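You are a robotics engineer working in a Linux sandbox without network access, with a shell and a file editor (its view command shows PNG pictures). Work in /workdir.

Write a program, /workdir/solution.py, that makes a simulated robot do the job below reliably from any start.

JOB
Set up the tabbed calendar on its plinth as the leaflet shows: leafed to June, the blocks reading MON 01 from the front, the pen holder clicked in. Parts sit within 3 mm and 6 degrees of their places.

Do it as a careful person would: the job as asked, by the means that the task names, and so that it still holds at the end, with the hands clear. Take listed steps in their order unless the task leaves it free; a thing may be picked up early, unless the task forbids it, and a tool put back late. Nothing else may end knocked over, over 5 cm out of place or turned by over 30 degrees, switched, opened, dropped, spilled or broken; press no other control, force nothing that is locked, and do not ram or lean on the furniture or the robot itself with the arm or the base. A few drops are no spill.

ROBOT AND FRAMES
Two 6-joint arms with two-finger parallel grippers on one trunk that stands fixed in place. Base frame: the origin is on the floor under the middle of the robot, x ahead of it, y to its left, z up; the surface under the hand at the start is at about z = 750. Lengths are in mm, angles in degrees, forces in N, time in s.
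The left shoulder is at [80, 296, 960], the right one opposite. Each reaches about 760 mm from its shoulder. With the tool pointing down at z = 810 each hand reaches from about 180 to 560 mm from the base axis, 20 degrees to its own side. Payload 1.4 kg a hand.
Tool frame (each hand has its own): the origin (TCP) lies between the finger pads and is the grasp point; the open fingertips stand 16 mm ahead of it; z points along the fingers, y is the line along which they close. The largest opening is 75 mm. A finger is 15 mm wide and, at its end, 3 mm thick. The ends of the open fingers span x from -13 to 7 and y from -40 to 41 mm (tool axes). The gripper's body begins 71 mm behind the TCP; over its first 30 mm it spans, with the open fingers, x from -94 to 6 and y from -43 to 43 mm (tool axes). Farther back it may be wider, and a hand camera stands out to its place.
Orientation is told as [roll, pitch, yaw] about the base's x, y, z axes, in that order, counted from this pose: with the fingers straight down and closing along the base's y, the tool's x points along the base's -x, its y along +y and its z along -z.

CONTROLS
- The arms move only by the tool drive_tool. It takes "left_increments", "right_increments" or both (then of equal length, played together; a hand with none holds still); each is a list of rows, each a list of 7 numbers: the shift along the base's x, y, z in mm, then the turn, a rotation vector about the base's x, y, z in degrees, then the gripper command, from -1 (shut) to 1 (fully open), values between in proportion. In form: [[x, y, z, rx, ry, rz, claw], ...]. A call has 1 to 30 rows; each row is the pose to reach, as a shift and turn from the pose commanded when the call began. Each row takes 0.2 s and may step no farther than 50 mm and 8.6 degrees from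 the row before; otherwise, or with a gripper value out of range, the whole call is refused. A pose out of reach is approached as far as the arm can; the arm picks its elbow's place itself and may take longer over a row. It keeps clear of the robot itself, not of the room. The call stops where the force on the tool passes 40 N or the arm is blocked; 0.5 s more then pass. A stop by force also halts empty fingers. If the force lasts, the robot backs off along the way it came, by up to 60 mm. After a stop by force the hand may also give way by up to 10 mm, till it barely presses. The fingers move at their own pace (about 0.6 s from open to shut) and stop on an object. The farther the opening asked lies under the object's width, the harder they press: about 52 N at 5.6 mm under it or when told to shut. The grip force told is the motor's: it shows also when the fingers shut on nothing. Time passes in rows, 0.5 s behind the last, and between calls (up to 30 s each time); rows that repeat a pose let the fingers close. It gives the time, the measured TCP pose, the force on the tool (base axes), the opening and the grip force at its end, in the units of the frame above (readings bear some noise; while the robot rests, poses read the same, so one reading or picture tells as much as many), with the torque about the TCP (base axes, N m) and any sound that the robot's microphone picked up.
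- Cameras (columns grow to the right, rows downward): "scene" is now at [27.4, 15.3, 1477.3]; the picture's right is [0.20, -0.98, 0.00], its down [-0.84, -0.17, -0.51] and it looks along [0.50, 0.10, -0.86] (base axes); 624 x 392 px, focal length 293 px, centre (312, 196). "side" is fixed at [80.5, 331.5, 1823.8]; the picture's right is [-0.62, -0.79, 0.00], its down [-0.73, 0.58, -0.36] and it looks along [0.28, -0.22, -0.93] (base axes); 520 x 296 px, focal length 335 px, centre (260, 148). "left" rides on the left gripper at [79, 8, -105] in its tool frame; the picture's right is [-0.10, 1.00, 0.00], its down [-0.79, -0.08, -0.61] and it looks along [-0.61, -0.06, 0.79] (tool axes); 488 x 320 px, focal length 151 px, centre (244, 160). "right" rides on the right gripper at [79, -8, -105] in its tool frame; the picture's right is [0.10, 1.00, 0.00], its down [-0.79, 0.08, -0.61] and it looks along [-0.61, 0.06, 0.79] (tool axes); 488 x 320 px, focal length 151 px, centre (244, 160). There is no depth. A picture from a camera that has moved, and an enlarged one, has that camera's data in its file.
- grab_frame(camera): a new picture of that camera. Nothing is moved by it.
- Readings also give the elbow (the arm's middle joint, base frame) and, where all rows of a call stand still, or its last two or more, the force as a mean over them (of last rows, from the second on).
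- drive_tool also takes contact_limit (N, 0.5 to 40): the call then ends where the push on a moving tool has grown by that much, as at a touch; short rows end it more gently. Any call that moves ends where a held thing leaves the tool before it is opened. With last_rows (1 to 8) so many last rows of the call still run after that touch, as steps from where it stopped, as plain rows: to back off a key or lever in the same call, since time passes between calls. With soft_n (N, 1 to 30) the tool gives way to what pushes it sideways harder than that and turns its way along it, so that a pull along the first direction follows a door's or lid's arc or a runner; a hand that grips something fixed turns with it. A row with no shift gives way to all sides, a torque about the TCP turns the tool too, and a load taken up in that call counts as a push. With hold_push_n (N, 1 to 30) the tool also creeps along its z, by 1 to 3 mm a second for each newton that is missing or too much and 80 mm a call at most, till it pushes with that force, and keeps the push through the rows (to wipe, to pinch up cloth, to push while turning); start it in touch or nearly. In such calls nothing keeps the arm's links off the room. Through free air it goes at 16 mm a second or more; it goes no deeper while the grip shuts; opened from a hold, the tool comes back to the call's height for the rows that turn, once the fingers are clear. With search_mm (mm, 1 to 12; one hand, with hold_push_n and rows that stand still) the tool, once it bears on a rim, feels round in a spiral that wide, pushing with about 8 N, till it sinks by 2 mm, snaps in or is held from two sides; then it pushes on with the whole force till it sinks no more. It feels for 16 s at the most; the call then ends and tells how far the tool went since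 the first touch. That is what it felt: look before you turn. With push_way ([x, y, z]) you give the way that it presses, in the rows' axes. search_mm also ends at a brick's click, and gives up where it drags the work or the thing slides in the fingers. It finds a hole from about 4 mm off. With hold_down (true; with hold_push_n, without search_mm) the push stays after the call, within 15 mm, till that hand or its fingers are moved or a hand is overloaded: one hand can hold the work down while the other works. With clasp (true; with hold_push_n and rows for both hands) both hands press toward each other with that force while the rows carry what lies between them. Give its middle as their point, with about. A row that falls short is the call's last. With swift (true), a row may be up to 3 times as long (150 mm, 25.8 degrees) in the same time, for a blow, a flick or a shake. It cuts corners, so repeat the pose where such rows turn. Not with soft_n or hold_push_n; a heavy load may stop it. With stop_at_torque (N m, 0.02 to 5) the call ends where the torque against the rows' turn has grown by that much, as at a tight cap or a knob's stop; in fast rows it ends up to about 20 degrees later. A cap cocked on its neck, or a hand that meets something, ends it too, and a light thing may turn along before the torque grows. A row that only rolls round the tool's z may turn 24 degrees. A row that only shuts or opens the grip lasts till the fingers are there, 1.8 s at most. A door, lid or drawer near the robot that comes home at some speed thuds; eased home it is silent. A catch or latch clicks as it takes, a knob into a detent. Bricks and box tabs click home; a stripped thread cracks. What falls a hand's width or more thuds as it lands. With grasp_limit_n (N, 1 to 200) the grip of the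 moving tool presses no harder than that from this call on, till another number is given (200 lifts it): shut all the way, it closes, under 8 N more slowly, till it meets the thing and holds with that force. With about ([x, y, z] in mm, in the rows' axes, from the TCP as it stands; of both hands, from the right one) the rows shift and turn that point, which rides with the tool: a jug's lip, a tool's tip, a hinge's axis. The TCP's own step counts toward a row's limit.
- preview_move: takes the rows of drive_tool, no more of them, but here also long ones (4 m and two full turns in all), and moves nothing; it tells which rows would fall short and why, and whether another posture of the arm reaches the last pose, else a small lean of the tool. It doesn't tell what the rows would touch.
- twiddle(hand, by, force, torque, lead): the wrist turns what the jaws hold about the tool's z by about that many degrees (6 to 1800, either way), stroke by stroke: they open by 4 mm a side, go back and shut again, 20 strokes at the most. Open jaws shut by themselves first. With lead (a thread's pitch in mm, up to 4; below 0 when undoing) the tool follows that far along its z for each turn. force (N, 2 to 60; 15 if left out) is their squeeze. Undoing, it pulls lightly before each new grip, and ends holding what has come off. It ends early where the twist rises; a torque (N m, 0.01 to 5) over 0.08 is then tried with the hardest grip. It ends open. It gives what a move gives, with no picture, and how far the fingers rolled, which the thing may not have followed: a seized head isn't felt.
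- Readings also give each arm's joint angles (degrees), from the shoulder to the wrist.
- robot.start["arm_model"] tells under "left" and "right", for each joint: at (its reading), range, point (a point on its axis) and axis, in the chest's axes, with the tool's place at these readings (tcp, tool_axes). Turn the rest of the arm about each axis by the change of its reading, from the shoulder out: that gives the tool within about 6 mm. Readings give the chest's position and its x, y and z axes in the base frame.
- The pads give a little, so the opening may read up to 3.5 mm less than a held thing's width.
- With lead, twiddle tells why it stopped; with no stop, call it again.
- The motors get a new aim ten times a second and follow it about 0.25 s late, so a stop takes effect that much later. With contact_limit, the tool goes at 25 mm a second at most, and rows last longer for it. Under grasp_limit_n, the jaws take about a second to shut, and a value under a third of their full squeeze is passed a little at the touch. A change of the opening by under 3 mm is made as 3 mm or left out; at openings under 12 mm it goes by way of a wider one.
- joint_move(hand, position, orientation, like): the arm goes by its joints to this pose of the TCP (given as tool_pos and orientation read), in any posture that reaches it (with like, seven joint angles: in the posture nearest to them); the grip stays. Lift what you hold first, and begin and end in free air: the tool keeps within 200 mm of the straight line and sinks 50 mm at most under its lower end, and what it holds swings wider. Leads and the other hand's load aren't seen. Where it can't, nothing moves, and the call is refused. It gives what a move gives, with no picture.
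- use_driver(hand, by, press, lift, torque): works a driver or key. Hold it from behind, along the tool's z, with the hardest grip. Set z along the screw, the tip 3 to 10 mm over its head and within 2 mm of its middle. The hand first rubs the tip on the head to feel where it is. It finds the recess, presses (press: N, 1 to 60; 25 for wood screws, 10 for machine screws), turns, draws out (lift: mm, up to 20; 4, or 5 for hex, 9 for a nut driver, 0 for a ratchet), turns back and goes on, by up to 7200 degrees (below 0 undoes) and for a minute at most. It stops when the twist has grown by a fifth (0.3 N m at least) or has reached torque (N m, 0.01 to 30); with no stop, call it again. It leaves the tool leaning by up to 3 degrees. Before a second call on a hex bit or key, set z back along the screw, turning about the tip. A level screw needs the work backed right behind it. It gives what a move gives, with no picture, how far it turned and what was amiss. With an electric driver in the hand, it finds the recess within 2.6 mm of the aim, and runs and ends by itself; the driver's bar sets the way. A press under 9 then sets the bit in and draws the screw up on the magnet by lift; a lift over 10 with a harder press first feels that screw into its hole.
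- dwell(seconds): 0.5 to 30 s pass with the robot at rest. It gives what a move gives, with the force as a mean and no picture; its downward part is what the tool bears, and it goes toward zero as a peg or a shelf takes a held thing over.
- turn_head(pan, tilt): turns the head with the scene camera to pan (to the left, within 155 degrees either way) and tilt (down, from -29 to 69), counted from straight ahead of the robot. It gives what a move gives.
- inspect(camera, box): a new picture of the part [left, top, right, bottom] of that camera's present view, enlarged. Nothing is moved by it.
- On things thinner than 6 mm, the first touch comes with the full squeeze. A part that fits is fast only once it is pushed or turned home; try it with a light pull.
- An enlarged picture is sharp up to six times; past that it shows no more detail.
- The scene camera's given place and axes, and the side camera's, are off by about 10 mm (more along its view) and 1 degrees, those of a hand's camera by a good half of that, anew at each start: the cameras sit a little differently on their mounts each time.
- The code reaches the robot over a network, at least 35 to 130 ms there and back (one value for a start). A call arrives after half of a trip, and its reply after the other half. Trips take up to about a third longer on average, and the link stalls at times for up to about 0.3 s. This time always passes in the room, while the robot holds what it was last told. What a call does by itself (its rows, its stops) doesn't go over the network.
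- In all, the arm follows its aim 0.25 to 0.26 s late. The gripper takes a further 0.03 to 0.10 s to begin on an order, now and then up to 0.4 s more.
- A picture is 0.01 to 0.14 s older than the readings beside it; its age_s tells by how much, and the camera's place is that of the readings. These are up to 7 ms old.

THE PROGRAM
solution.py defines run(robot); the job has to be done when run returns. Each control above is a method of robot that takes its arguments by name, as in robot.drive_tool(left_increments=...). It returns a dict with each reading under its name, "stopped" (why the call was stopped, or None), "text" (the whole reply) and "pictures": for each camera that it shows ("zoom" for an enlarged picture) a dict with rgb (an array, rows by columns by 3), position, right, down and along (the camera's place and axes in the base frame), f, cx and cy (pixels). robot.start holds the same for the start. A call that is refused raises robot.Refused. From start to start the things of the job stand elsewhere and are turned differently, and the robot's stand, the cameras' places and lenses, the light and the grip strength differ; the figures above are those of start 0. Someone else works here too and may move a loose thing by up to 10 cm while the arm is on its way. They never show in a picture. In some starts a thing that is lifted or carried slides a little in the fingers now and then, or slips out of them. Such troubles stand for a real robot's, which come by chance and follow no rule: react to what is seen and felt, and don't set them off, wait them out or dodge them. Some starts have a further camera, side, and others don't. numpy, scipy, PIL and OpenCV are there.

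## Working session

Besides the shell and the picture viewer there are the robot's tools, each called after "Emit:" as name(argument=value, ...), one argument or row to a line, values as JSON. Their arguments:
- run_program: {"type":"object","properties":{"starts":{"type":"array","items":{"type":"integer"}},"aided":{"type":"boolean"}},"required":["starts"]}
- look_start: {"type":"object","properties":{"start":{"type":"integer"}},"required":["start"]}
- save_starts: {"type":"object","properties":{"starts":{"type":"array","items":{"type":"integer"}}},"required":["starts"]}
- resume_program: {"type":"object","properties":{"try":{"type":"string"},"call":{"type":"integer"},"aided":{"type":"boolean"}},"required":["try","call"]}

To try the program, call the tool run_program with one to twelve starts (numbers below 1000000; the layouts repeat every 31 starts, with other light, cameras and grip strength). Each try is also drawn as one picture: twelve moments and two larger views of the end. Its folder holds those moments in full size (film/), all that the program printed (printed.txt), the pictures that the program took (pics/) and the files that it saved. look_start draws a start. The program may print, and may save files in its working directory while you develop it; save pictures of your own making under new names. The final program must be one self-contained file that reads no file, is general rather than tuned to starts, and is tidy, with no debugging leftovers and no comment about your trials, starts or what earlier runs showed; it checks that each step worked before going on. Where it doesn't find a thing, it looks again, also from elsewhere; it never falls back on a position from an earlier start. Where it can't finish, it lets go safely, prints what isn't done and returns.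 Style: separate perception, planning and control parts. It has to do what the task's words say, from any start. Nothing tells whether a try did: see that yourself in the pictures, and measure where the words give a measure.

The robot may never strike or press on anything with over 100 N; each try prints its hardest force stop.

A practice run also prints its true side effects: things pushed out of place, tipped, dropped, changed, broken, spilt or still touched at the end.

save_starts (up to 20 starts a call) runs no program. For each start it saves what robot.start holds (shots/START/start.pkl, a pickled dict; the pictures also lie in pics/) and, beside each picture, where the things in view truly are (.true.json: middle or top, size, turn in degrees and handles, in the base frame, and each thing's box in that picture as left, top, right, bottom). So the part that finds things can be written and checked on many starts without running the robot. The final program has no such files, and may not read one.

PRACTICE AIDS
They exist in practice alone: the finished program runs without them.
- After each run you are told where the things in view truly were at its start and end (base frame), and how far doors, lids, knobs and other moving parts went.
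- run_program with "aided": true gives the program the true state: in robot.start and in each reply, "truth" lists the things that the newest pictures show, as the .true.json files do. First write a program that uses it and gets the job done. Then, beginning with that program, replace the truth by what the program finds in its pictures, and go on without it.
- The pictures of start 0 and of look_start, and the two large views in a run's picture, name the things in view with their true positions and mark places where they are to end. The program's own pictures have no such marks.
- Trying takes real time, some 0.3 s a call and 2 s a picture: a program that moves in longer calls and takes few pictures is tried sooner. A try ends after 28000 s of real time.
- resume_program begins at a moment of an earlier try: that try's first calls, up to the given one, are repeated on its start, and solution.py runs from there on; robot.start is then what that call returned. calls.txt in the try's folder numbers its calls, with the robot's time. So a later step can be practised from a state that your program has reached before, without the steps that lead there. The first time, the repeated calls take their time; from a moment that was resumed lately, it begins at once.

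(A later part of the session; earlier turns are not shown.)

```bash
cd /workdir && cat src/job.py
```

```text
from survey import *
# ======================================================================
# Control: the job, step by step
# ======================================================================
RIB_WIDTH, BOARDS_WIDTH, RINGS_WIDTH = 70.6, 4.0, 11.4
LOOKOUTS = [[330, 130, 260], [250, -60, 260], [0, -90, 300], [-280, -40, 280]]
TITLES = {"plinth": "plinth", "calendar": "calendar", "rack": "pen rack", "weekday": "weekday block",
          "white": "white cube", "red": "red cube", "holder": "pen holder", "pen": "desk pen"}


class Job:
    def __init__(self, robot):
        self.link, self.layout = Link(robot), Layout()
        self.survey = Survey(Camera(self.link, "scene"), self.layout)
        self.left, self.right = self.arms = [Arm(self.link, name, self.layout) for name in ("left", "right")]
        self.left.other, self.right.other = self.right, self.left
        self.grip, self.move, self.clicked = None, None, False
        self.slack = {}

    # ---- looking round ----

    def park(self):
        for arm in self.arms:
            arm.park()

    def cameras(self):
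        """The head; then the hands, as they hover over one part of the desk after another."""
        yield self.survey.head
        pad = self.layout["pad"]
        for eye in transform(pad, LOOKOUTS):
            target = np.r_[eye[:2] + 30 * pad[:2, 1], PAD_TOP]
            for arm in sorted(self.arms, key=lambda each: -each.side * eye[1]):
                if arm.calibrated and not arm.carries and arm.go(arm.viewpoint(target, [eye - back * X for back in (0, 40, 80)])):
                    yield arm.camera
                    arm.park()
                    break

    def find(self, name):
        need(any(self.survey.find(name, camera) for camera in self.cameras()), f"the {TITLES[name]} is nowhere to be seen")
        return self.layout[name]

    def get_ready(self):
        """Finds the things, and calibrates both hands on the plinth."""
        need(self.survey.find_pad(), "the desk pad is nowhere to be seen")
        plinth = self.find("plinth")
        for name in ("calendar", "rack", "holder", "pen", *BLOCK_SIZES):
            self.survey.find(name, self.survey.head)
        for arm in self.arms:
            arm.calibrate(plinth, self.layout.corners("calendar"))
            arm.park()
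        self.left.calibrated = self.right.calibrated = length(difference(self.find("plinth"), plinth)) < 3

    def is_ready(self):
        return all(arm.calibrated for arm in self.arms)

    # ---- the plinth ----

    def plinth_faces_front(self):
        return abs(wrap(yaw_of(self.find("plinth")) - yaw_of(self.layout["pad"]))) <= 8

    def turn_plinth(self):
        plan = plan_plinth_turn(self.layout, self.arms)
        need(plan is not None, "there is no room to turn the plinth")
        arm, grip, way = plan
        hand, plinth = arm.hand, self.layout["plinth"]
        hand.open_to(FULL_OPENING)
        homeward = unit((hand.chain.points[0] - place_of(plinth)) * [1, 1, 0])
        above = [shifted(plinth @ grip, 60 * Z + back * homeward) for back in (0, 20, 40, 60)]
        need(arm.go(arm.best(above, spare=15)), "the plinth is out of reach")
        seen = arm.sight(EDGES["plinth"], plinth, 0.6, hidden=self.layout.corners("calendar"))
        need(seen is not None, "the plinth is not where it was")
        arm.close_in(shifted(seen @ grip, 2 * Z), shifted(seen @ grip, 12 * Z))
        hand.lean(-10 * Z, rows=3)
        for force in (10, 200):
            hand.open_to(0, grasp_limit_n=force)
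        need(arm.holds(RIB_WIDTH), "the fingers missed the plinth's grooves")
        way = [frame @ grip for frame in way]
        for goals, pace in ((way[:1], 0.3), (way[1:2], 0.3), (way[2:3], 0.3), (way[3:-2], 0.7), (way[-2:-1], 0.4)):
            hand.glide(*goals, pace=pace)
            need(arm.holds(RIB_WIDTH), "the plinth slipped from the fingers")
            hand.settle(goals[-1], within=np.full(6, 2.5), tries=3)
        hand.glide(way[-1], pace=0.1, learn=False)
        hand.lean(-10 * Z, rows=3)
        arm.let_go(FULL_OPENING, 70)
        self.layout.note("plinth", way[-1] @ inverse(grip))

    # ---- step 1: the calendar into the grooves ----

    def measure_calendar(self):
        """The standing calendar's pose in the plinth's frame."""
        if not self.survey.inspect_calendar():
            self.find("plinth")
            need(self.survey.inspect_calendar(), "the calendar is not to be seen on its plinth")
        return self.layout.on_plinth("calendar")

    def calendar_stands(self):
        return self.layout.bases.get("calendar") == "plinth" and in_grooves(self.measure_calendar())

    def stand_calendar(self):
        """Goes on from wherever the calendar is: on the desk, in a hand, or askew on the plinth."""
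        if self.layout.bases.get("calendar") == "plinth":
            self.take_by_rings(self.layout["calendar"], RING_LOOKS[1:])
            self.right.hand.glide(shifted(self.right.hand.pose, 12 * Z), pace=0.2)
            return self.set_in_grooves(12)
        plinth = self.find("plinth")
        if not self.right.carries:
            if not self.left.carries:
                self.lift_calendar()
            self.hand_over()
        need(self.right.go(shifted(plinth @ SETTING @ self.grip, 45 * Z), pace=0.5), "there is no way to the plinth")
        self.set_in_grooves(25)

    def lift_calendar(self):
        """Takes the lying calendar by its lower edge."""
        arm, hand, lying = self.left, self.left.hand, self.find("calendar")
        self.park()
        self.survey.learn_print()
        looks = [lying @ pose(rx(20) @ rz(yaw) @ TOOL_DOWN, [-30, -150, 150]) for yaw in (60, 90, 30)]
        need(arm.go(arm.best(looks)), "the calendar is out of reach")
        lying = arm.sight(self.survey.front, lying, 0.7, slack=10)
        need(lying is not None, "the calendar is not where it was")
        posture = arm.best(FOOT_POSTURES, lambda each: [lying @ at for at in foot_approach(*each)],
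                           opening=FOOT_OPENING, ignore=("calendar", "riser", "desk"), spare=8, gap=9)
        need(posture is not None, "the calendar's lower edge is out of reach")
        ready, before, grip, *lift = foot_approach(*posture)
        hand.open_to(FOOT_OPENING)
        need(arm.go(lying @ ready), "the calendar is out of reach")
        lying = arm.sight(self.survey.front, lying, 0.45)
        need(lying is not None, "the calendar is not where it was")
        arm.close_in(lying @ grip, lying @ before, within=2)
        hand.open_to(0, grasp_limit_n=200)
        hand.glide(*[lying @ at for at in lift], pace=0.4)
        need(arm.holds(BOARDS_WIDTH), "the left hand missed the calendar")
        self.grip = foot_grip(posture[0])
        self.layout.note_taken("calendar")
        arm.carry(balls_of("calendar", self.grip))

    def take_by_rings(self, calendar, looks):
        arm, hand = self.right, self.right.hand
        hand.open_to(50)
        for look, slack in zip(looks, (10, 4)):
            need(arm.go(calendar @ look), "the calendar's rings are out of reach")
            calendar = arm.sight(self.survey.front, calendar, 0.5, slack)
            need(calendar is not None, "the right hand can't see the calendar")
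        hand.glide(*[calendar @ at for at in RING_APPROACH[:-1]], pace=0.6)
        arm.close_in(calendar @ ring_grip(), calendar @ RING_APPROACH[-1])
        grip = inverse(calendar) @ hand.pose
        hand.open_to(0, grasp_limit_n=200)
        need(arm.holds(RINGS_WIDTH), "the right hand missed the calendar's rings")
        self.grip = grip
        self.layout.note_taken("calendar")
        arm.carry(tent_balls(grip))

    def hand_over(self):
        """Passes the calendar to the right hand. Once its lower edge is let go, its back board swings out."""
        left, right = self.arms
        offers = (each for each in handover_poses() if right.merit(
            [each @ at for at in (*RING_LOOKS, *RING_APPROACH, ring_grip())], 50, ("other arm",), spare=8) >= 1)
        offer = left.best(offers, lambda each: [each @ self.grip], spare=8)
        need(offer is not None and left.go(offer @ self.grip, pace=0.6), "there is no room to pass the calendar over")
        left.hand.settle(offer @ self.grip, within=np.full(6, 3.0), tries=2)
        need(left.carries, "the calendar slipped from the left hand")
        self.take_by_rings(left.hand.pose @ inverse(self.grip), RING_LOOKS)
        left.let_go(40, 70)
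        left.park()

    def set_in_grooves(self, height):
        """Lowers the calendar from this height while the left hand watches it, and lets it go."""
        left, right = self.arms
        hand, plinth = right.hand, self.layout["plinth"]
        left.hand.open_to(0)
        eyes = transform(plinth, [[-240, -170, 190], [-260, -150, 220], [-200, -200, 220]])
        need(left.go(left.viewpoint(transform(plinth, [-30, 10, 45]), eyes)), "the left hand can't get a view")
        for _ in range(8):
            goal = shifted(plinth @ SETTING @ self.grip, height * Z)
            hand.glide(goal, pace=0.2)
            hand.settle(goal, transform(inverse(self.grip), [0, FOOT, -40]), (0.8, 0.8, 1.5, 0.8, 0.5, 0.5), tries=5)
            need(right.carries, "the calendar slipped from the right hand")
            seen = self.survey.watch_calendar(left.camera, hand.pose @ inverse(self.grip))
            need(seen is not None, "the left hand can't see the calendar over the plinth")
            self.grip = inverse(plinth @ seen) @ hand.pose
            lowered = shifted(seen, -height * Z)
            if height == 3 and setting_error(lowered, CALENDAR_WAIST) < 1.6 and in_grooves(lowered):
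                break
            height = 3 if height <= 12 and setting_error(lowered, CALENDAR_FEET) < 3 else 12
        hand.glide(shifted(plinth @ SETTING @ self.grip, -1.5 * Z), pace=0.08, learn=False)
        right.let_go(34)
        self.layout.note("calendar", plinth @ SETTING)

    # ---- step 2: leafing ----

    def shows_june(self):
        self.measure_calendar()
        return self.survey.month == JUNE

    def turn_leaf(self):
        """Lifts the front leaf by its tab and lets it fall behind; the right hand takes the tabs on the right."""
        month, calendar = self.survey.month, self.layout["calendar"]
        need(month < JUNE, "the calendar is leafed past June")
        arm = self.left if month % 2 else self.right
        posture = arm.best(LEAF_POSTURES, lambda each: [calendar @ at for at in leaf_stroke(month, each)],
                           opening=0, ignore=("calendar",), spare=8, gap=9)
        need(posture is not None, "a tab is out of reach")
        ready, beside, behind, *over, away = leaf_stroke(month, posture)
        calendar = self.come_to_calendar(arm, ready)
        arm.close_in(calendar @ behind, calendar @ beside, within=1.5)
        arm.hand.glide(*[calendar @ at for at in over])
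        arm.hand.glide(calendar @ away)

    def come_to_calendar(self, arm, ready):
        """Takes the shut fingers to this pose in the calendar's frame. Gives the calendar's pose as seen from there."""
        arm.hand.open_to(0)
        need(arm.go(self.layout["calendar"] @ ready), "there is no way to the calendar")
        calendar = arm.sight(self.survey.front, self.layout["calendar"], 0.45)
        need(calendar is not None, f"the {arm.name} hand can't see the calendar")
        return calendar

    def calendar_is_centred(self):
        calendar = self.measure_calendar()
        return in_grooves(calendar) and length(calendar_miss(calendar)) < 2.0

    def nudge_calendar(self):
        """Pushes the calendar toward its place with a fingertip. What a push falls short by is added to the next."""
        calendar, miss = self.layout["calendar"], calendar_miss(self.layout.on_plinth("calendar"))
        way = max((X, -X, Y), key=lambda each: each @ miss)
        need(way @ miss > 0.8, "the calendar can't be pushed toward its place")
        shift = way @ miss + self.slack.get(tuple(way), -0.3)
        for arm in self.arms if way[0] > 0 else self.arms[::-1]:
            touch = arm.best(nudge_touches(way), lambda each: [calendar @ at for at in nudge_stroke(each, way, shift)],
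                             opening=0, ignore=("calendar",), spare=10, gap=5)
            if touch is not None:
                break
        need(touch is not None, "the calendar's edge is out of reach")
        ready, before, pushing = nudge_stroke(touch, way, shift)
        calendar = self.come_to_calendar(arm, ready)
        need(arm.hand.glide(calendar @ before, pace=0.5), f"the {arm.name} hand was held up")
        arm.hand.settle(calendar @ before)
        arm.hand.glide(calendar @ pushing, pace=0.06, learn=False)
        arm.hand.glide(calendar @ before, calendar @ ready, pace=0.5)
        self.park()
        self.slack[tuple(way)] = shift - way @ miss + 0.8 * way @ calendar_miss(self.measure_calendar())

    # ---- steps 3 to 5: the blocks, the holder and the pen ----

    def is_seated(self, name):
        self.find("plinth")
        if any(arm.carries for arm in self.arms):
            return False
        self.find(name)
        return sits_in_seat(name, self.layout.on_plinth(name)) and (name != "holder" or self.clicked)

    def seat(self, name):
        """Takes a small part, unless a hand has it already, and brings it to its seat or to a stop on the way.

        A holder that is in its hole is only pressed on: a pull would lift the plinth.
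        """
        if not any(arm.carries for arm in self.arms):
            self.move = (plan_block_move if name in BLOCK_SIZES else plan_rod_move)(self.layout, self.arms[::-1], name)
            need(self.move is not None, f"the {TITLES[name]} is out of reach")
            self.move.arm.other.park()
            if not self.grasp(self.move):
                return self.move.arm.back_off()
            if name == "holder" and self.layout.bases[name] == "plinth":
                held = self.move.arm.hand.pose @ inverse(self.move.grip)
                self.press_home(self.move, pose(axes_from(Z, held[:3, 1]), place_of(held)) @ self.move.grip)
                return self.leave(self.move)
            self.lift(self.move)
        if name == "holder":
            self.plug_in(self.move)
        elif self.move.dips:
            self.put_in_pocket(self.move)
        else:
            self.set_down(self.move)
        self.leave(self.move)

    def grasp(self, move):
        """Shuts the fingers on a part. Tells False, with the part's pose put right, if it lies otherwise than was thought."""
        arm, hand, name, grip = move.arm, move.arm.hand, move.name, move.grip
        guess, up = self.layout[name], hover_for(name) * Z
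        hand.open_to(opening_for(name, grip, taking_spare(name, move.twist)))
        need(arm.go(shifted(twisted(guess, move.twist) @ grip, up)), f"there is no way to the {TITLES[name]}")
        seen = self.survey.sight_part(arm.camera, name)
        need(seen is not None, f"the {TITLES[name]} is not where it was")
        if name in RACK_PLACES:
            seen = pose(axes_from(seen[:3, 2], guess[:3, 1]), place_of(seen))
        if (np.abs(difference(seen, guess)) > [15, 15, 10, 15, 15, 15]).any():
            self.layout.note(name, seen)
            return False
        goal = twisted(seen, move.twist) @ grip
        arm.close_in(goal, shifted(goal, 0.55 * up), within=1.5)
        hand.open_to(0, grasp_limit_n=200)
        need(arm.holds(opening_for(name, grip) - 1, 4), f"the fingers missed the {TITLES[name]}")
        return True

    def lift(self, move):
        arm, name = move.arm, move.name
        arm.hand.glide(shifted(arm.hand.pose, hover_for(name) * Z), pace=0.3)
        need(arm.holds(opening_for(name, move.grip) - 1), f"the {TITLES[name]} slipped from the fingers")
        self.layout.note_taken(name)
        arm.carry(balls_of(name, move.grip, 10))
        self.grip = move.grip
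        self.measure_grip(move)

    def measure_grip(self, move):
        """Tells whether the held part shows where it was, or near it."""
        grip = move.arm.camera.measure_grip(EDGES[move.name], self.grip)
        self.grip = self.grip if grip is None else grip
        return grip is not None

    def bring(self, move, near):
        """Brings the held part to rest in this pose near its place. Gives the pose of its base as the hand sees it."""
        arm, hand, name = move.arm, move.arm.hand, move.name
        base = self.layout[move.base]
        above = shifted(base @ move.end @ self.grip, hover_for(name) * Z)
        need(arm.go(above, pace=0.7), f"there is no way for the {TITLES[name]}")
        hand.settle(above, within=np.full(6, 2.0), tries=2)
        need(arm.carries, f"the {TITLES[name]} slipped from the fingers")
        need(self.measure_grip(move), f"the {TITLES[name]} is not to be seen in the hand")
        foot = place_of(inverse(self.grip))
        if move.base == "plinth":
            base = self.survey.sight_plinth_past(arm.camera, name, hand.pose @ inverse(self.grip), base, (4, 4, 1.5, 0.7, 0.7, 1.2))
            need(base is not None, "the plinth is not where it was")
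            hand.glide(shifted(base @ near @ self.grip, 4 * Z), pace=0.25)
            hand.settle(shifted(base @ near @ self.grip, 4 * Z), foot, tries=3)
            nearer = self.survey.sight_plinth_past(arm.camera, name, hand.pose @ inverse(self.grip), base, (1, 1, 0.5, 0.3, 0.3, 0.4))
            base = base if nearer is None else nearer
        hand.glide(base @ near @ self.grip, pace=0.25)
        hand.settle(base @ near @ self.grip, foot)
        return base

    def set_down(self, move):
        """The pen is lowered in a loose grip, so that it does not lever its holder."""
        hand, base = move.arm.hand, self.bring(move, shifted(move.end, (44 if move.name == "pen" else 7) * Z))
        if move.name == "pen":
            hand.open_to(0, grasp_limit_n=3)
        hand.glide(base @ move.end @ self.grip, pace=0.06, learn=False)
        hand.press(base @ move.end @ self.grip, -1.5 * Z)

    def feel_for_seat(self, move):
        """Dips the part's lowest corner into its seat, draws it against the walls there and sets it upright.

        Gives the hand's pose with the part seated as seen, the way drawn, and how far the part rose meanwhile.
        """
        hand, (over, *dip) = move.arm.hand, move.dips[0]
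        base = self.bring(move, over)
        dipped, drawn, upright = (base @ frame @ self.grip for frame in dip)
        way = unit((place_of(drawn) - place_of(dipped)) * [1, 1, 0])
        hand.press(dipped, -1.5 * Z, rows=4)
        touch = lowest_height(move.name, hand.pose @ inverse(self.grip))
        hand.press(drawn, 3 * way - 1.5 * Z, rows=5)
        hand.press(upright, 1.5 * way - 3 * Z, rows=4)
        return base @ move.end @ self.grip, way, lowest_height(move.name, hand.pose @ inverse(self.grip)) - touch

    def confirm_sunk(self, move, sunk):
        if not sunk:
            move.dips.append(move.dips.pop(0))
            move.arm.hand.relax()
            move.arm.hand.glide(shifted(move.arm.hand.pose, hover_for(move.name) * Z), pace=0.3)
        need(sunk, f"the {TITLES[move.name]} did not sink into its place")

    def put_in_pocket(self, move):
        hand, (_, way, rise) = move.arm.hand, self.feel_for_seat(move)
        self.confirm_sunk(move, rise < 1.5)
        middle = shifted(hand.pose, -2.2 * way)
        hand.relax()
        hand.glide(shifted(middle, 1.5 * Z), learn=False)
        hand.press(middle, -1.5 * Z)

    def plug_in(self, move):
        self.link.sounds = ""
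        hand, (seen, way, _) = move.arm.hand, self.feel_for_seat(move)
        felt = pose(seen, [*(place_of(hand.pose) - 0.7 * way)[:2], seen[2, 3]])
        hand.press(felt, -7 * Z, rows=3)
        self.confirm_sunk(move, "snap" in self.link.sounds or hand.pose[2, 3] < felt[2, 3] + PEG_LENGTH / 2)
        self.press_home(move, felt)

    def press_home(self, move, goal):
        """Presses the holder harder and harder till it clicks; then the loosened fingers press its collar flat."""
        hand = move.arm.hand
        for force in range(11, 36, 4):
            if "snap" in self.link.sounds or not hand.press(goal, -force * Z):
                break
        self.clicked = "snap" in self.link.sounds
        hand.relax()
        collar = shifted(hand.pose, -12 * Z)
        hand.open_to(0, grasp_limit_n=3)
        for force in (5, 12, 20):
            hand.press(collar, -force * Z, rows=2)

    def leave(self, move):
        arm, hand = move.arm, move.arm.hand
        hand.relax()
        hand.open_to(opening_for(move.name, move.grip, LEAVING_SPARE if move.name in BLOCK_SIZES else 20))
        arm.load = arm.load[:0]
        hand.glide(shifted(hand.pose, hover_for(move.name) * Z), pace=0.3)
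        self.layout.note(move.name, self.layout[move.base] @ move.end)

    # ---- the whole ----

    def achieve(self, is_done, attempt, tries):
        """Makes attempts till a look shows that the step is done. Tells whether it is."""
        for remaining in range(tries, -1, -1):
            try:
                self.park()
                if is_done():
                    return True
                if remaining:
                    attempt()
            except (Trouble, self.link.robot.Refused) as trouble:
                print(f"Trouble: {trouble}.")
                for arm in self.arms:
                    arm.back_off()
        return False

    def do(self):
        """Takes the steps in their order, then goes over them once more. Gives what is not done."""
        for arm in self.arms:
            arm.hand.swing(arm.rest)
        steps = {"finding the things": (self.is_ready, self.get_ready, 3),
                 "standing the calendar in the grooves": (self.calendar_stands, self.stand_calendar, 6),
                 "leafing to June": (self.shows_june, self.turn_leaf, 11),
                 "centring the calendar": (self.calendar_is_centred, self.nudge_calendar, 7),
                 **{f"seating the {TITLES[name]}": (partial(self.is_seated, name), partial(self.seat, name), 7) for name in SEATS}}
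        titles = list(steps)
        for k, title in enumerate(titles):
            if k == 1:
                self.achieve(self.plinth_faces_front, self.turn_plinth, 4)
            done = self.achieve(*steps[title])
            if not done and (k < 3 or any(arm.carries for arm in self.arms) or "holder" in title and not self.clicked):
                return titles[k:]
        return [title for title in titles[2:] if not self.achieve(*steps[title][:2], 2)]

    def withdraw(self):
        """Puts down what the hands still carry, and takes them clear."""
        for arm in self.arms:
            if arm.carries:
                arm.put_down(transform(self.layout["pad"], [[x, y, 0] for x in range(-300, 400, 50) for y in (-100, -40)]))
        self.park()


def run(robot):
    job = Job(robot)
    undone = job.do()
    job.withdraw()
    print("Not done: " + "; ".join(undone) + "." if undone else "The calendar is set up.")
```

```bash
cd /workdir && cat dbg sm tr rs py; cat solution.py | head -150; ./dbg 047_start2 3 0.8 dbg_005 dbg_006 dbg_007 dbg_008 dbg_009 dbg_014
```

```text
#!/bin/bash
# dbg RUNDIR cols scale patterns...
r=$(ls -d /workdir/runs/$1*|head -1); c=$2; s=$3; shift 3; rm -f /tmp/a.png; f=""
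if [ $# -eq 0 ]; then f=$(ls $r/dbg_*.png); else for n in "$@"; do f="$f $(ls $r/$n*.png)"; done; fi
echo $f | sed "s#$r/##g"; python3 /workdir/mont.py /tmp/a.png $c $s $f
#!/bin/bash
# sm RUN : short summary of the checks and attempts
for r in "$@"; do d=$(ls -d /workdir/runs/$r*); for x in $d; do echo "== $(basename $x)"; grep -E '^##|HALT' $x/log.txt | awk '/^## (is_ready|get_ready|plinth_faces_front True|calendar_stands False|turn_leaf|seat_.* None|shows_june False)/{next} /is_seated.*False \[ *-?[0-9][0-9][0-9]/{next} {print}' | sed -E 's/ +/ /g; s/^## //; s/\[ /[/g' | awk '{ if ($1 ~ /is_seated/ && !last) {sub(/ t [0-9.]+ .*/,"")} print }' | cut -c1-170; grep '^## ' $x/log.txt | grep -E 'cale\[' | tail -1 | sed -E 's/.* t [0-9.]+ /END /; s/ +/ /g; s/\[ /[/g'; done; done
#!/bin/bash
# tr RUN from to
awk -v a=$2 -v b=$3 '{ if ($1 ~ /^[0-9]+$/) { if ($1>b) exit; p=($1>=a) } if (p) print }' /workdir/runs/$1/trace.txt | sed -E 's#/send2##; s/ +/ /g; s/\[ /[/g' | cut -c1-170
#!/bin/bash
# rs RUN CALL : make solution.py resume from that state; no args: plain dev wrapper
cp /workdir/dev/wrap.py /workdir/solution.py
[ -n "$1" ] && echo "def run(robot): resume(robot,'/workdir/runs/$1/state_$2.pkl')" >> /workdir/solution.py
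exit 0
#!/bin/bash
rm -f /tmp/a.png
PYTHONPATH=$PYTHONPATH:/workdir/dev:/workdir/src exec python3 "$@"
import sys; sys.path.insert(0,'/workdir/dev')
from lab3 import *
dbg_005_find_pad.png dbg_006_sight_large_plinth.png dbg_007_sight_large_plinth.png dbg_008_sight_large_plinth.png dbg_009_sight_large_plinth.png dbg_014_trouble_head.png
```

View /tmp/a.png

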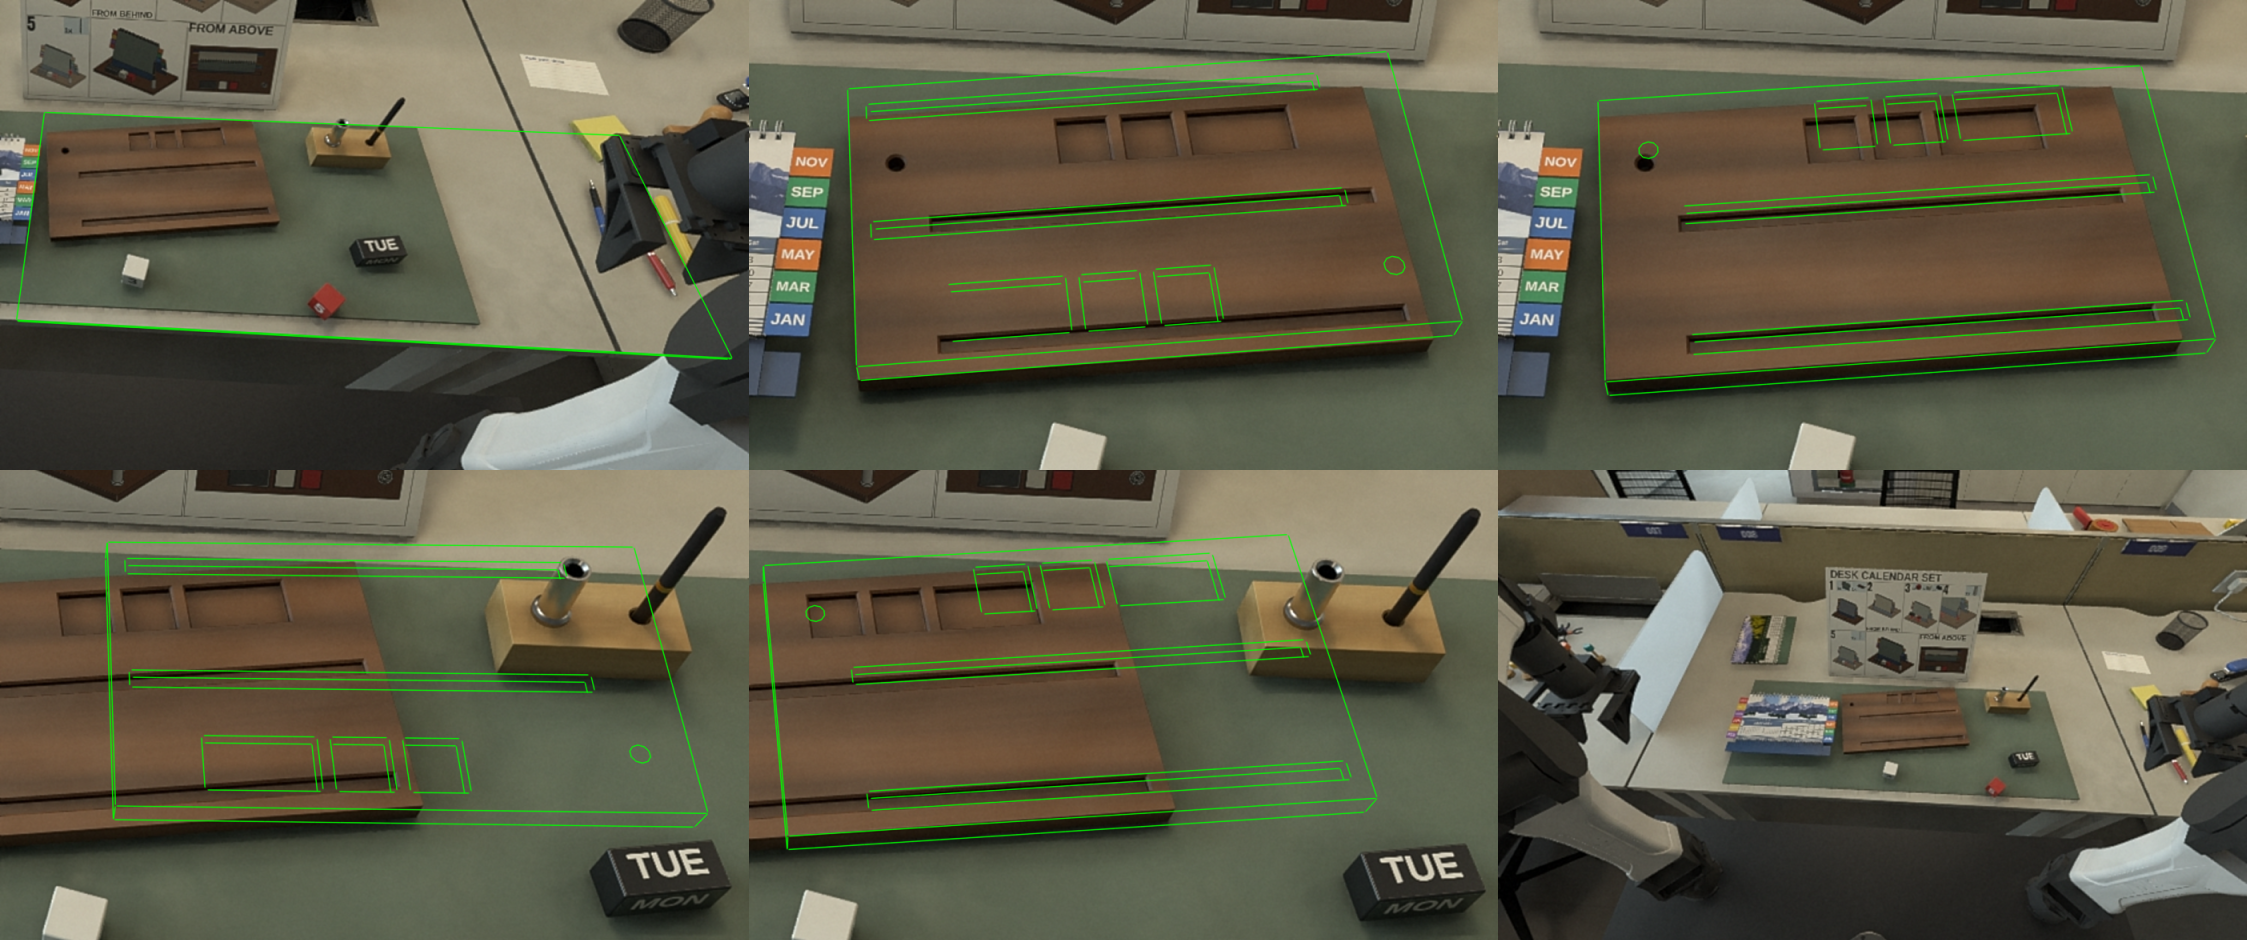

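```bash
cd /workdir && ls dev shots | head -150; cat dev/lab3.py; grep -h find_pad runs/04*/log.txt | head -40
```

```text
dev:
__pycache__
base.py
crop.py
driver_blocks.py
driver_full.py
grips.py
kin.py
lab.py
lab2.py
lab3.py
mdl0.py
mock.py
off.py
offroom.py
offsurvey.py
util.py
wrap.py

shots:
0
1
10
11
12
13
14
15
16
17
18
19
2
3
4
5
6
7
8
9
import sys; sys.path.insert(0,'/workdir/src'); sys.path.insert(0,'/workdir/dev')
import pickle,os,time,traceback
import job as _job,cell as _cell,eyes as _eyes,vision as _vision,arms as _arms
from job import *
np.set_printoptions(precision=1,suppress=True,linewidth=200)
LOG=open('log.txt','a') if '/runs/' in os.getcwd() else sys.stdout
def log(*a,**k): print(*a,file=LOG,flush=True,**k)
def truth(link,name,k=0):
    t=[t for t in link.readings.get('truth',[]) if t['name']==name]
    return t[k] if len(t)>k else None
def tr(link,*names):
    for t in link.readings.get('truth',[]):
        if any(n in t['name'] for n in names): log('   T',t['name'],t['centre'],t.get('yaw',''),t.get('tilt',''),t.get('now',''))
def draw(view,pairs,scale=1.5):
    im=cv2.resize(view.rgb.astype(np.uint8)[:,:,::-1],None,fx=scale,fy=scale,interpolation=cv2.INTER_CUBIC)
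    for model,T in pairs:
        _,px,_,_=edge_pieces(view,model,T)
        for a,b in px: cv2.line(im,tuple(((a*scale-.5)*16).astype(int)),tuple(((b*scale-.5)*16).astype(int)),(0,255,0),1,cv2.LINE_AA,4)
    return im
_n=[0]
def snap(view,*pairs,tag='',**more):
    _n[0]+=1;cv2.imwrite(f'dbg_{_n[0]:03d}_{tag}.png',draw(view,pairs))
    pickle.dump(dict(rgb=view.rgb.astype(np.uint8),f=view.focal,cx=view.centre[0],cy=view.centre[1],camera=view.camera,free=view.free,**more),open(f'view_{_n[0]:03d}.pkl','wb'))
def load_view(path):
    d=pickle.load(open(path,'rb'));v=View(d,d['camera']);v.free=d['free'];return v,d
_locate=_vision.locate
def traced(view,model,guess,doubt,*a,**k):
    fit=_locate(view,model,guess,doubt,*a,**k);f=sys._getframe(1);who=f.f_code.co_name
    while who in('sight','locate_block'): f=f.f_back;who=f.f_code.co_name
    if 'name' in f.f_locals: who+='_'+str(f.f_locals['name'])
    snap(view,(model,fit.frame),tag=who,guess=guess,frame=fit.frame,doubt=doubt)
    log(f' [{_n[0]}]',who,round(fit.support,2),fit.count,difference(fit.frame,guess),'sp',fit.spread[:3]);return fit
if '/runs/' in os.getcwd():
    for m in list(sys.modules.values()):
        if getattr(m,'locate',None) is _locate: m.locate=traced
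    _send=Hand.send
    def send(s,aims,**o):
        r=_send(s,aims,**o)
        if s.halted: log('  HALT',s.name,s.halted,s.link.readings.get(s.halted,''),s.joints)
        return r
    Hand.send=send
def save(j,name):
    r=j.link.robot;j.link.robot=None;j.link.readings.pop('pictures',None);pickle.dump(j,open(name+'.pkl','wb'));j.link.robot=r
def load(robot,path):
    j=pickle.load(open(path,'rb'));j.link.robot=robot;j.link.readings.update(robot.start);return j
if '/runs/' in os.getcwd():
    TRACE=open('trace.txt','a');_call=Link.call
    def call(s,control,**a):
        r=_call(s,control,**a)
        if control not in('inspect','grab_frame'):
            h='left' if 'left_increments' in a else 'right';R=s.readings;f=sys._getframe(1);names=[]
            while f and len(names)<6:
                if f.f_code.co_name not in('send','follow','run','<module>'): names.append(f.f_code.co_name)
                if f.f_code.co_name=='run': break
                f=f.f_back
            print(s.robot._n-1,R['clock'],h[0],len(a.get(h+'_increments',[])),'/'.join(names[:3][::-1]),R[h+'_tool_pos'],R[h+'_orientation'],'w',R[h+'_gripper_width'],R[h+'_grip_force'],'F',R[h+'_force'],r.get('stopped') or '',r.get('heard',''),*[f'{k}:{r[k]}' for k in r if k not in s.robot.start and k not in('stopped','text','pictures','truth','heard') and 'allow' not in k and 'mean' not in k],file=TRACE,flush=True)
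        return r
    Link.call=call
    _settle=Hand.settle
    def settle(s,goal,point=None,*a,**k):
        r=_settle(s,goal,point,*a,**k);c=offset(*(FINGERTIP if point is None else point));print('   settled',r,difference(goal@c,s.pose@c),file=TRACE,flush=True);return r
    Hand.settle=settle
if '/runs/' in os.getcwd():
    JL=open('joints.txt','a');_send2=Hand.send
    def send2(s,aims,**o):
        q0=s.joints;r=_send2(s,aims,**o);q=s.joints;a=s.chain.solve(s.aim,q)[0];b=s.chain.solve(aims[-2],q)[0] if len(aims)>1 else q0
        print(s.link.robot._n-1,int(s.name=='left'),len(aims),int(r),round(s.opening,1),*np.r_[q0,q,a,b,s.leads.ravel()].round(3),file=JL,flush=True);return r
    Hand.send=send2

TRUE={'tabbed calendar':(-17.6,11.3,82.8),'weekday block':place_of(SEATS['weekday']),'pen holder':place_of(SEATS['holder'])+[0,0,28],'desk pen':place_of(SEATS['pen'])+[0,0,67]}
def true_state(j):
    T=j.link.readings.get('truth',[]);p=[t for t in T if t['name']=='calendar plinth'];out=[]
    if not p: return ''
    P=pose(rz(p[0]['yaw']),np.array(p[0]['centre'])+[0,0,9])
    for t in T:
        if t['name'] in TRUE or t['name']=='date cube':
            c=transform(inverse(P),t['centre']);d=min((c-g for g in([TRUE[t['name']]] if t['name'] in TRUE else[place_of(SEATS[k]) for k in('white','red')])),key=length)
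            if length(d)<40: out.append(f"{t['name'].split()[-1][:4]}{d} {wrap(t['yaw']-p[0]['yaw']):.0f}/{t.get('tilt',0):.0f}")
    return ' '.join(out)
if '/runs/' in os.getcwd():
    _ach=Job.achieve;_k=[0]
    def nm(f): return f.__name__ if hasattr(f,'__name__') else f.func.__name__+'_'+f.args[0]
    def ach(j,is_done,attempt,tries):
        def w(f,check):
            def g():
                try: r=f()
                except Trouble as e:
                    log('## TROUBLE',nm(f),e,'call',j.link.robot._n-1,'t',j.link.readings['clock'],[round(a.hand.opening,1) for a in j.arms])
                    for a in j.arms:
                        if not a.parked: snap(a.camera.look(),tag='trouble_'+a.name)
                    snap(j.survey.head.look(),tag='trouble_head',truth=j.link.readings.get('truth'));raise
                k=f.args[0] if hasattr(f,'args') else 'calendar' if 'plinth'==j.layout.bases.get('calendar') else None
                m=difference(j.layout.on_plinth(k),SEATS.get(k,STANDING)) if check and k else ''
                if check and k=='calendar': m=f"{-calendar_miss(j.layout.on_plinth(k))} m{j.survey.month}"
                log('##',nm(f),r,m,'call',j.link.robot._n-1,'t',j.link.readings['clock'],true_state(j) if check else '')
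                if check: save(j,f'state_{j.link.robot._n-1}')
                return r
            return g
        return _ach(j,w(is_done,1),w(attempt,0),tries)
    Job.achieve=ach
def resume(robot,path):
    j=load(robot,path);undone=j.do();j.withdraw();print(undone);return j
def true_of(j,name):
    T=j.link.readings.get('truth',[]);p=[t for t in T if t['name']=='calendar plinth']
    key={'weekday':'weekday block','holder':'pen holder','pen':'desk pen'}.get(name,'date cube')
    if not p: return None
    P=pose(rz(p[0]['yaw']),np.array(p[0]['centre'])+[0,0,9]);c=[(transform(inverse(P),t['centre']),t) for t in T if t['name']==key]
    if not c: return None
    c,t=min(c,key=lambda e:length((e[0]-place_of(SEATS[name]))[:2]));return c,wrap(t['yaw']-p[0]['yaw']),t.get('tilt',0)
if '/runs/' in os.getcwd():
    _bring=Job.bring
    def bring(j,move,near):
        base=_bring(j,move,near);t=true_of(j,move.name)
        if t and move.base=='plinth':
            b=inverse(base)@move.arm.hand.pose@inverse(j.grip);mid={'holder':28,'pen':67}.get(move.name,0)
            log('## hover',move.name,move.arm.name,'true-believed',t[0]-transform(b,[0,0,mid]),'tilt',t[2],round(tilt_of(b)),'toolz',(inverse(base)@move.arm.hand.pose)[:3,2],'grip',difference(j.grip,move.grip),'call',j.link.robot._n-1)
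            j.base_seen=base;save(j,f'hover_{j.link.robot._n-1}')
        return base
    Job.bring=bring
    _press=Hand.press
    def press(s,goal,force,rows=1):
        r=_press(s,goal,force,rows);j=sys._getframe(1).f_locals.get('self');t=isinstance(j,Job) and true_of(j,j.move.name)
        if t: print('   pressed',np.array(force),'off goal',difference(s.pose,goal),'true',t[0]-place_of(SEATS[j.move.name]),t[1:],file=TRACE,flush=True)
        return r
    Hand.press=press
 [1] find_pad 0.68 87 [ 5.3  2.8 -9.2 -0.3 -0.1  0.3] sp [0.4 0.8 0.7]
 [2] find_pad 0.7 90 [ 0.2 -0.2  0.1  0.1  0.   0. ] sp [0.2 0.4 0.4]
 [1] find_pad 0.69 88 [ 2.4  1.5 -3.3 -0.5  0.8 -0.7] sp [0.3 0.9 0.6]
 [2] find_pad 0.69 89 [ 0.   0.2  0.3 -0.   0.  -0. ] sp [0.2 0.5 0.3]
 [1] find_pad 0.67 86 [ 5.2 -0.2 -9.2 -0.3 -0.1  0.3] sp [0.4 0.8 0.7]
 [2] find_pad 0.7 90 [ 0.2 -0.3 -0.1  0.   0.1  0. ] sp [0.2 0.4 0.4]
 [1] find_pad 0.69 88 [ 2.4  1.4 -3.4 -0.5  0.8 -0.7] sp [0.3 0.9 0.6]
 [2] find_pad 0.69 89 [ 0.   0.2  0.3 -0.   0.  -0. ] sp [0.2 0.5 0.3]
 [1] find_pad 0.69 87 [-4.7 -0.3 10.3  0.8  1.  -0.5] sp [0.3 1.  0.6]
 [2] find_pad 0.7 90 [ 0.  -0.1  0.4  0.  -0.   0. ] sp [0.2 0.5 0.3]
 [1] find_pad 0.69 88 [-7.   0.7 13.2  0.1 -0.5 -0.1] sp [0.3 0.9 0.5]
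 [2] find_pad 0.7 89 [-0.  -0.1  0.4  0.   0.   0. ] sp [0.2 0.5 0.3]
 [1] find_pad 0.44 55 [22.9 -3.5 -9.9 -0.8  1.1  3.8] sp [0.6 3.4 1.2]
 [2] find_pad 0.42 54 [11.4  4.1 23.9  2.2 -1.5 -6.2] sp [1.6 3.6 3.3]
 [3] find_pad 0.29 37 [ 35.3  24.1 -15.4  -0.    0.4   4.4] sp [0.7 2.1 1.2]
 [4] find_pad 0.53 68 [ 3.7 -2.6 17.3 -0.3 -1.8  0.9] sp [0.9 1.  1.9]
 [5] find_pad 0.53 67 [ 0.6  0.2 -0.4 -0.  -0.2 -0. ] sp [0.5 0.7 1.1]
 [15] find_pad 0.43 55 [ 22.8  -0.6 -10.4  -0.8   1.3   3.7] sp [0.5 2.7 1.1]
 [16] find_pad 0.48 61 [ 30.8 -14.   -3.5   3.1  -2.3  -5.6] sp [0.7 1.5 1. ]
 [17] find_pad 0.44 55 [ 22.9   9.7 -10.2  -0.8   1.1   6.7] sp [0.5 2.7 1.1]
 [18] find_pad 0.54 69 [ 3.8  0.4 17.1 -0.4 -1.9  0.9] sp [0.9 1.  1.9]
 [19] find_pad 0.53 68 [ 0.6 -0.1 -0.3  0.  -0.1  0. ] sp [0.5 0.6 1. ]
 [29] find_pad 0.44 55 [ 22.9  -0.9 -10.   -0.7   1.    3.8] sp [0.5 2.6 1.1]
 [30] find_pad 0.43 54 [ 22.9   9.7 -10.2  -0.8   1.1   6.7] sp [0.5 2.6 1.1]
 [31] find_pad 0.5 63 [ 30.7 -13.6  -3.4   3.   -2.3  -5.6] sp [0.7 1.5 1. ]
 [32] find_pad 0.53 68 [ 3.6  0.4 17.5 -0.4 -1.8  0.9] sp [0.9 0.9 1.8]
 [33] find_pad 0.53 67 [ 0.8 -0.1 -0.7  0.  -0.2  0. ] sp [0.5 0.6 1. ]
 [1] find_pad 0.4 50 [ 1.6  3.1 -8.8  0.2 -0.1  0.9] sp [1.  2.5 1.8]
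 [2] find_pad 0.39 49 [-9.7  0.8 -0.4 -2.1 -1.7 -2.7] sp [0.9 1.9 1.6]
 [3] find_pad 0.7 89 [ 18.9  -0.6 -19.    0.2   0.6   3.6] sp [0.3 0.8 0.7]
 [4] find_pad 0.7 90 [ 0.3 -0.4  0.1  0.1  0.   0.1] sp [0.2 0.5 0.4]
```

```bash
cd /workdir && cat dev/offsurvey.py; ./dbg 047_start2 3 0.8 dbg_001 dbg_002 dbg_003 dbg_004 dbg_015 dbg_016
```

```text
import sys; sys.path.insert(0,'/workdir/src')
import pickle,glob,time
from offroom import fill,put
from survey import *
np.set_printoptions(precision=1,suppress=True,linewidth=200)
STARTS=[31,33,34,36,39,42,43,45,46,48,49,50]
class MosaicRobot:
    def __init__(s,n):
        s.d=d=pickle.load(open(f'/workdir/runs/038_start{n}/mosaic.pkl','rb'));s.start={**d['start'],**d['readings']};s.pics=0
        w=d['whole'];s.big=cv2.resize(np.asarray(w['rgb'])[...,:3],None,fx=5,fy=5,interpolation=cv2.INTER_CUBIC)
        for box,t in d['tiles']:
            k=t['f']/w['f'];M=np.array([[5/k,0,0],[0,5/k,0]],float);M[:,2]=5*np.array([w['cx'],w['cy']])-5/k*np.array([t['cx'],t['cy']])+.5*5/k-.5
            im=cv2.warpAffine(np.asarray(t['rgb'])[...,:3],M,s.big.shape[1::-1],flags=cv2.INTER_LINEAR,borderMode=cv2.BORDER_REPLICATE);x0,y0,x1,y1=5*np.array(box);s.big[y0:y1,x0:x1]=im[y0:y1,x0:x1]
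        s.truth=Layout();fill(s.truth,d['truth'])
    def turn_head(s,**k): return {}
    def grab_frame(s,camera): s.pics+=1;return {'pictures':{camera:s.d['whole']}}
    def inspect(s,camera,box):
        s.pics+=1;w=s.d['whole'];b=np.array(box,float).reshape(2,2);k=min(np.array([624,392])/(b[1]-b[0]));lo=b.mean(0)-np.array([312,196])/k
        src=cv2.GaussianBlur(s.big,(0,0),.4*5/k) if k<4 else s.big
        M=np.array([[k/5,0,0],[0,k/5,0]],float);M[:,2]=-lo*k+.5*k/5-.5
        return {'pictures':{'zoom':dict(w,rgb=cv2.warpAffine(src,M,(624,392)),f=w['f']*k,cx=(w['cx']-lo[0])*k,cy=(w['cy']-lo[1])*k)}}
def survey_of(n):
    r=MosaicRobot(n);link=Link(r);lay=Layout();arms=[Arm(link,k,lay) for k in('left','right')];arms[0].other,arms[1].other=arms[::-1]
    return r,Survey(link,lay,arms)
dbg_001_find_pad.png dbg_002_find_pad.png dbg_003_find_pad.png dbg_004_find_pad.png dbg_015_find_pad.png dbg_016_find_pad.png
```

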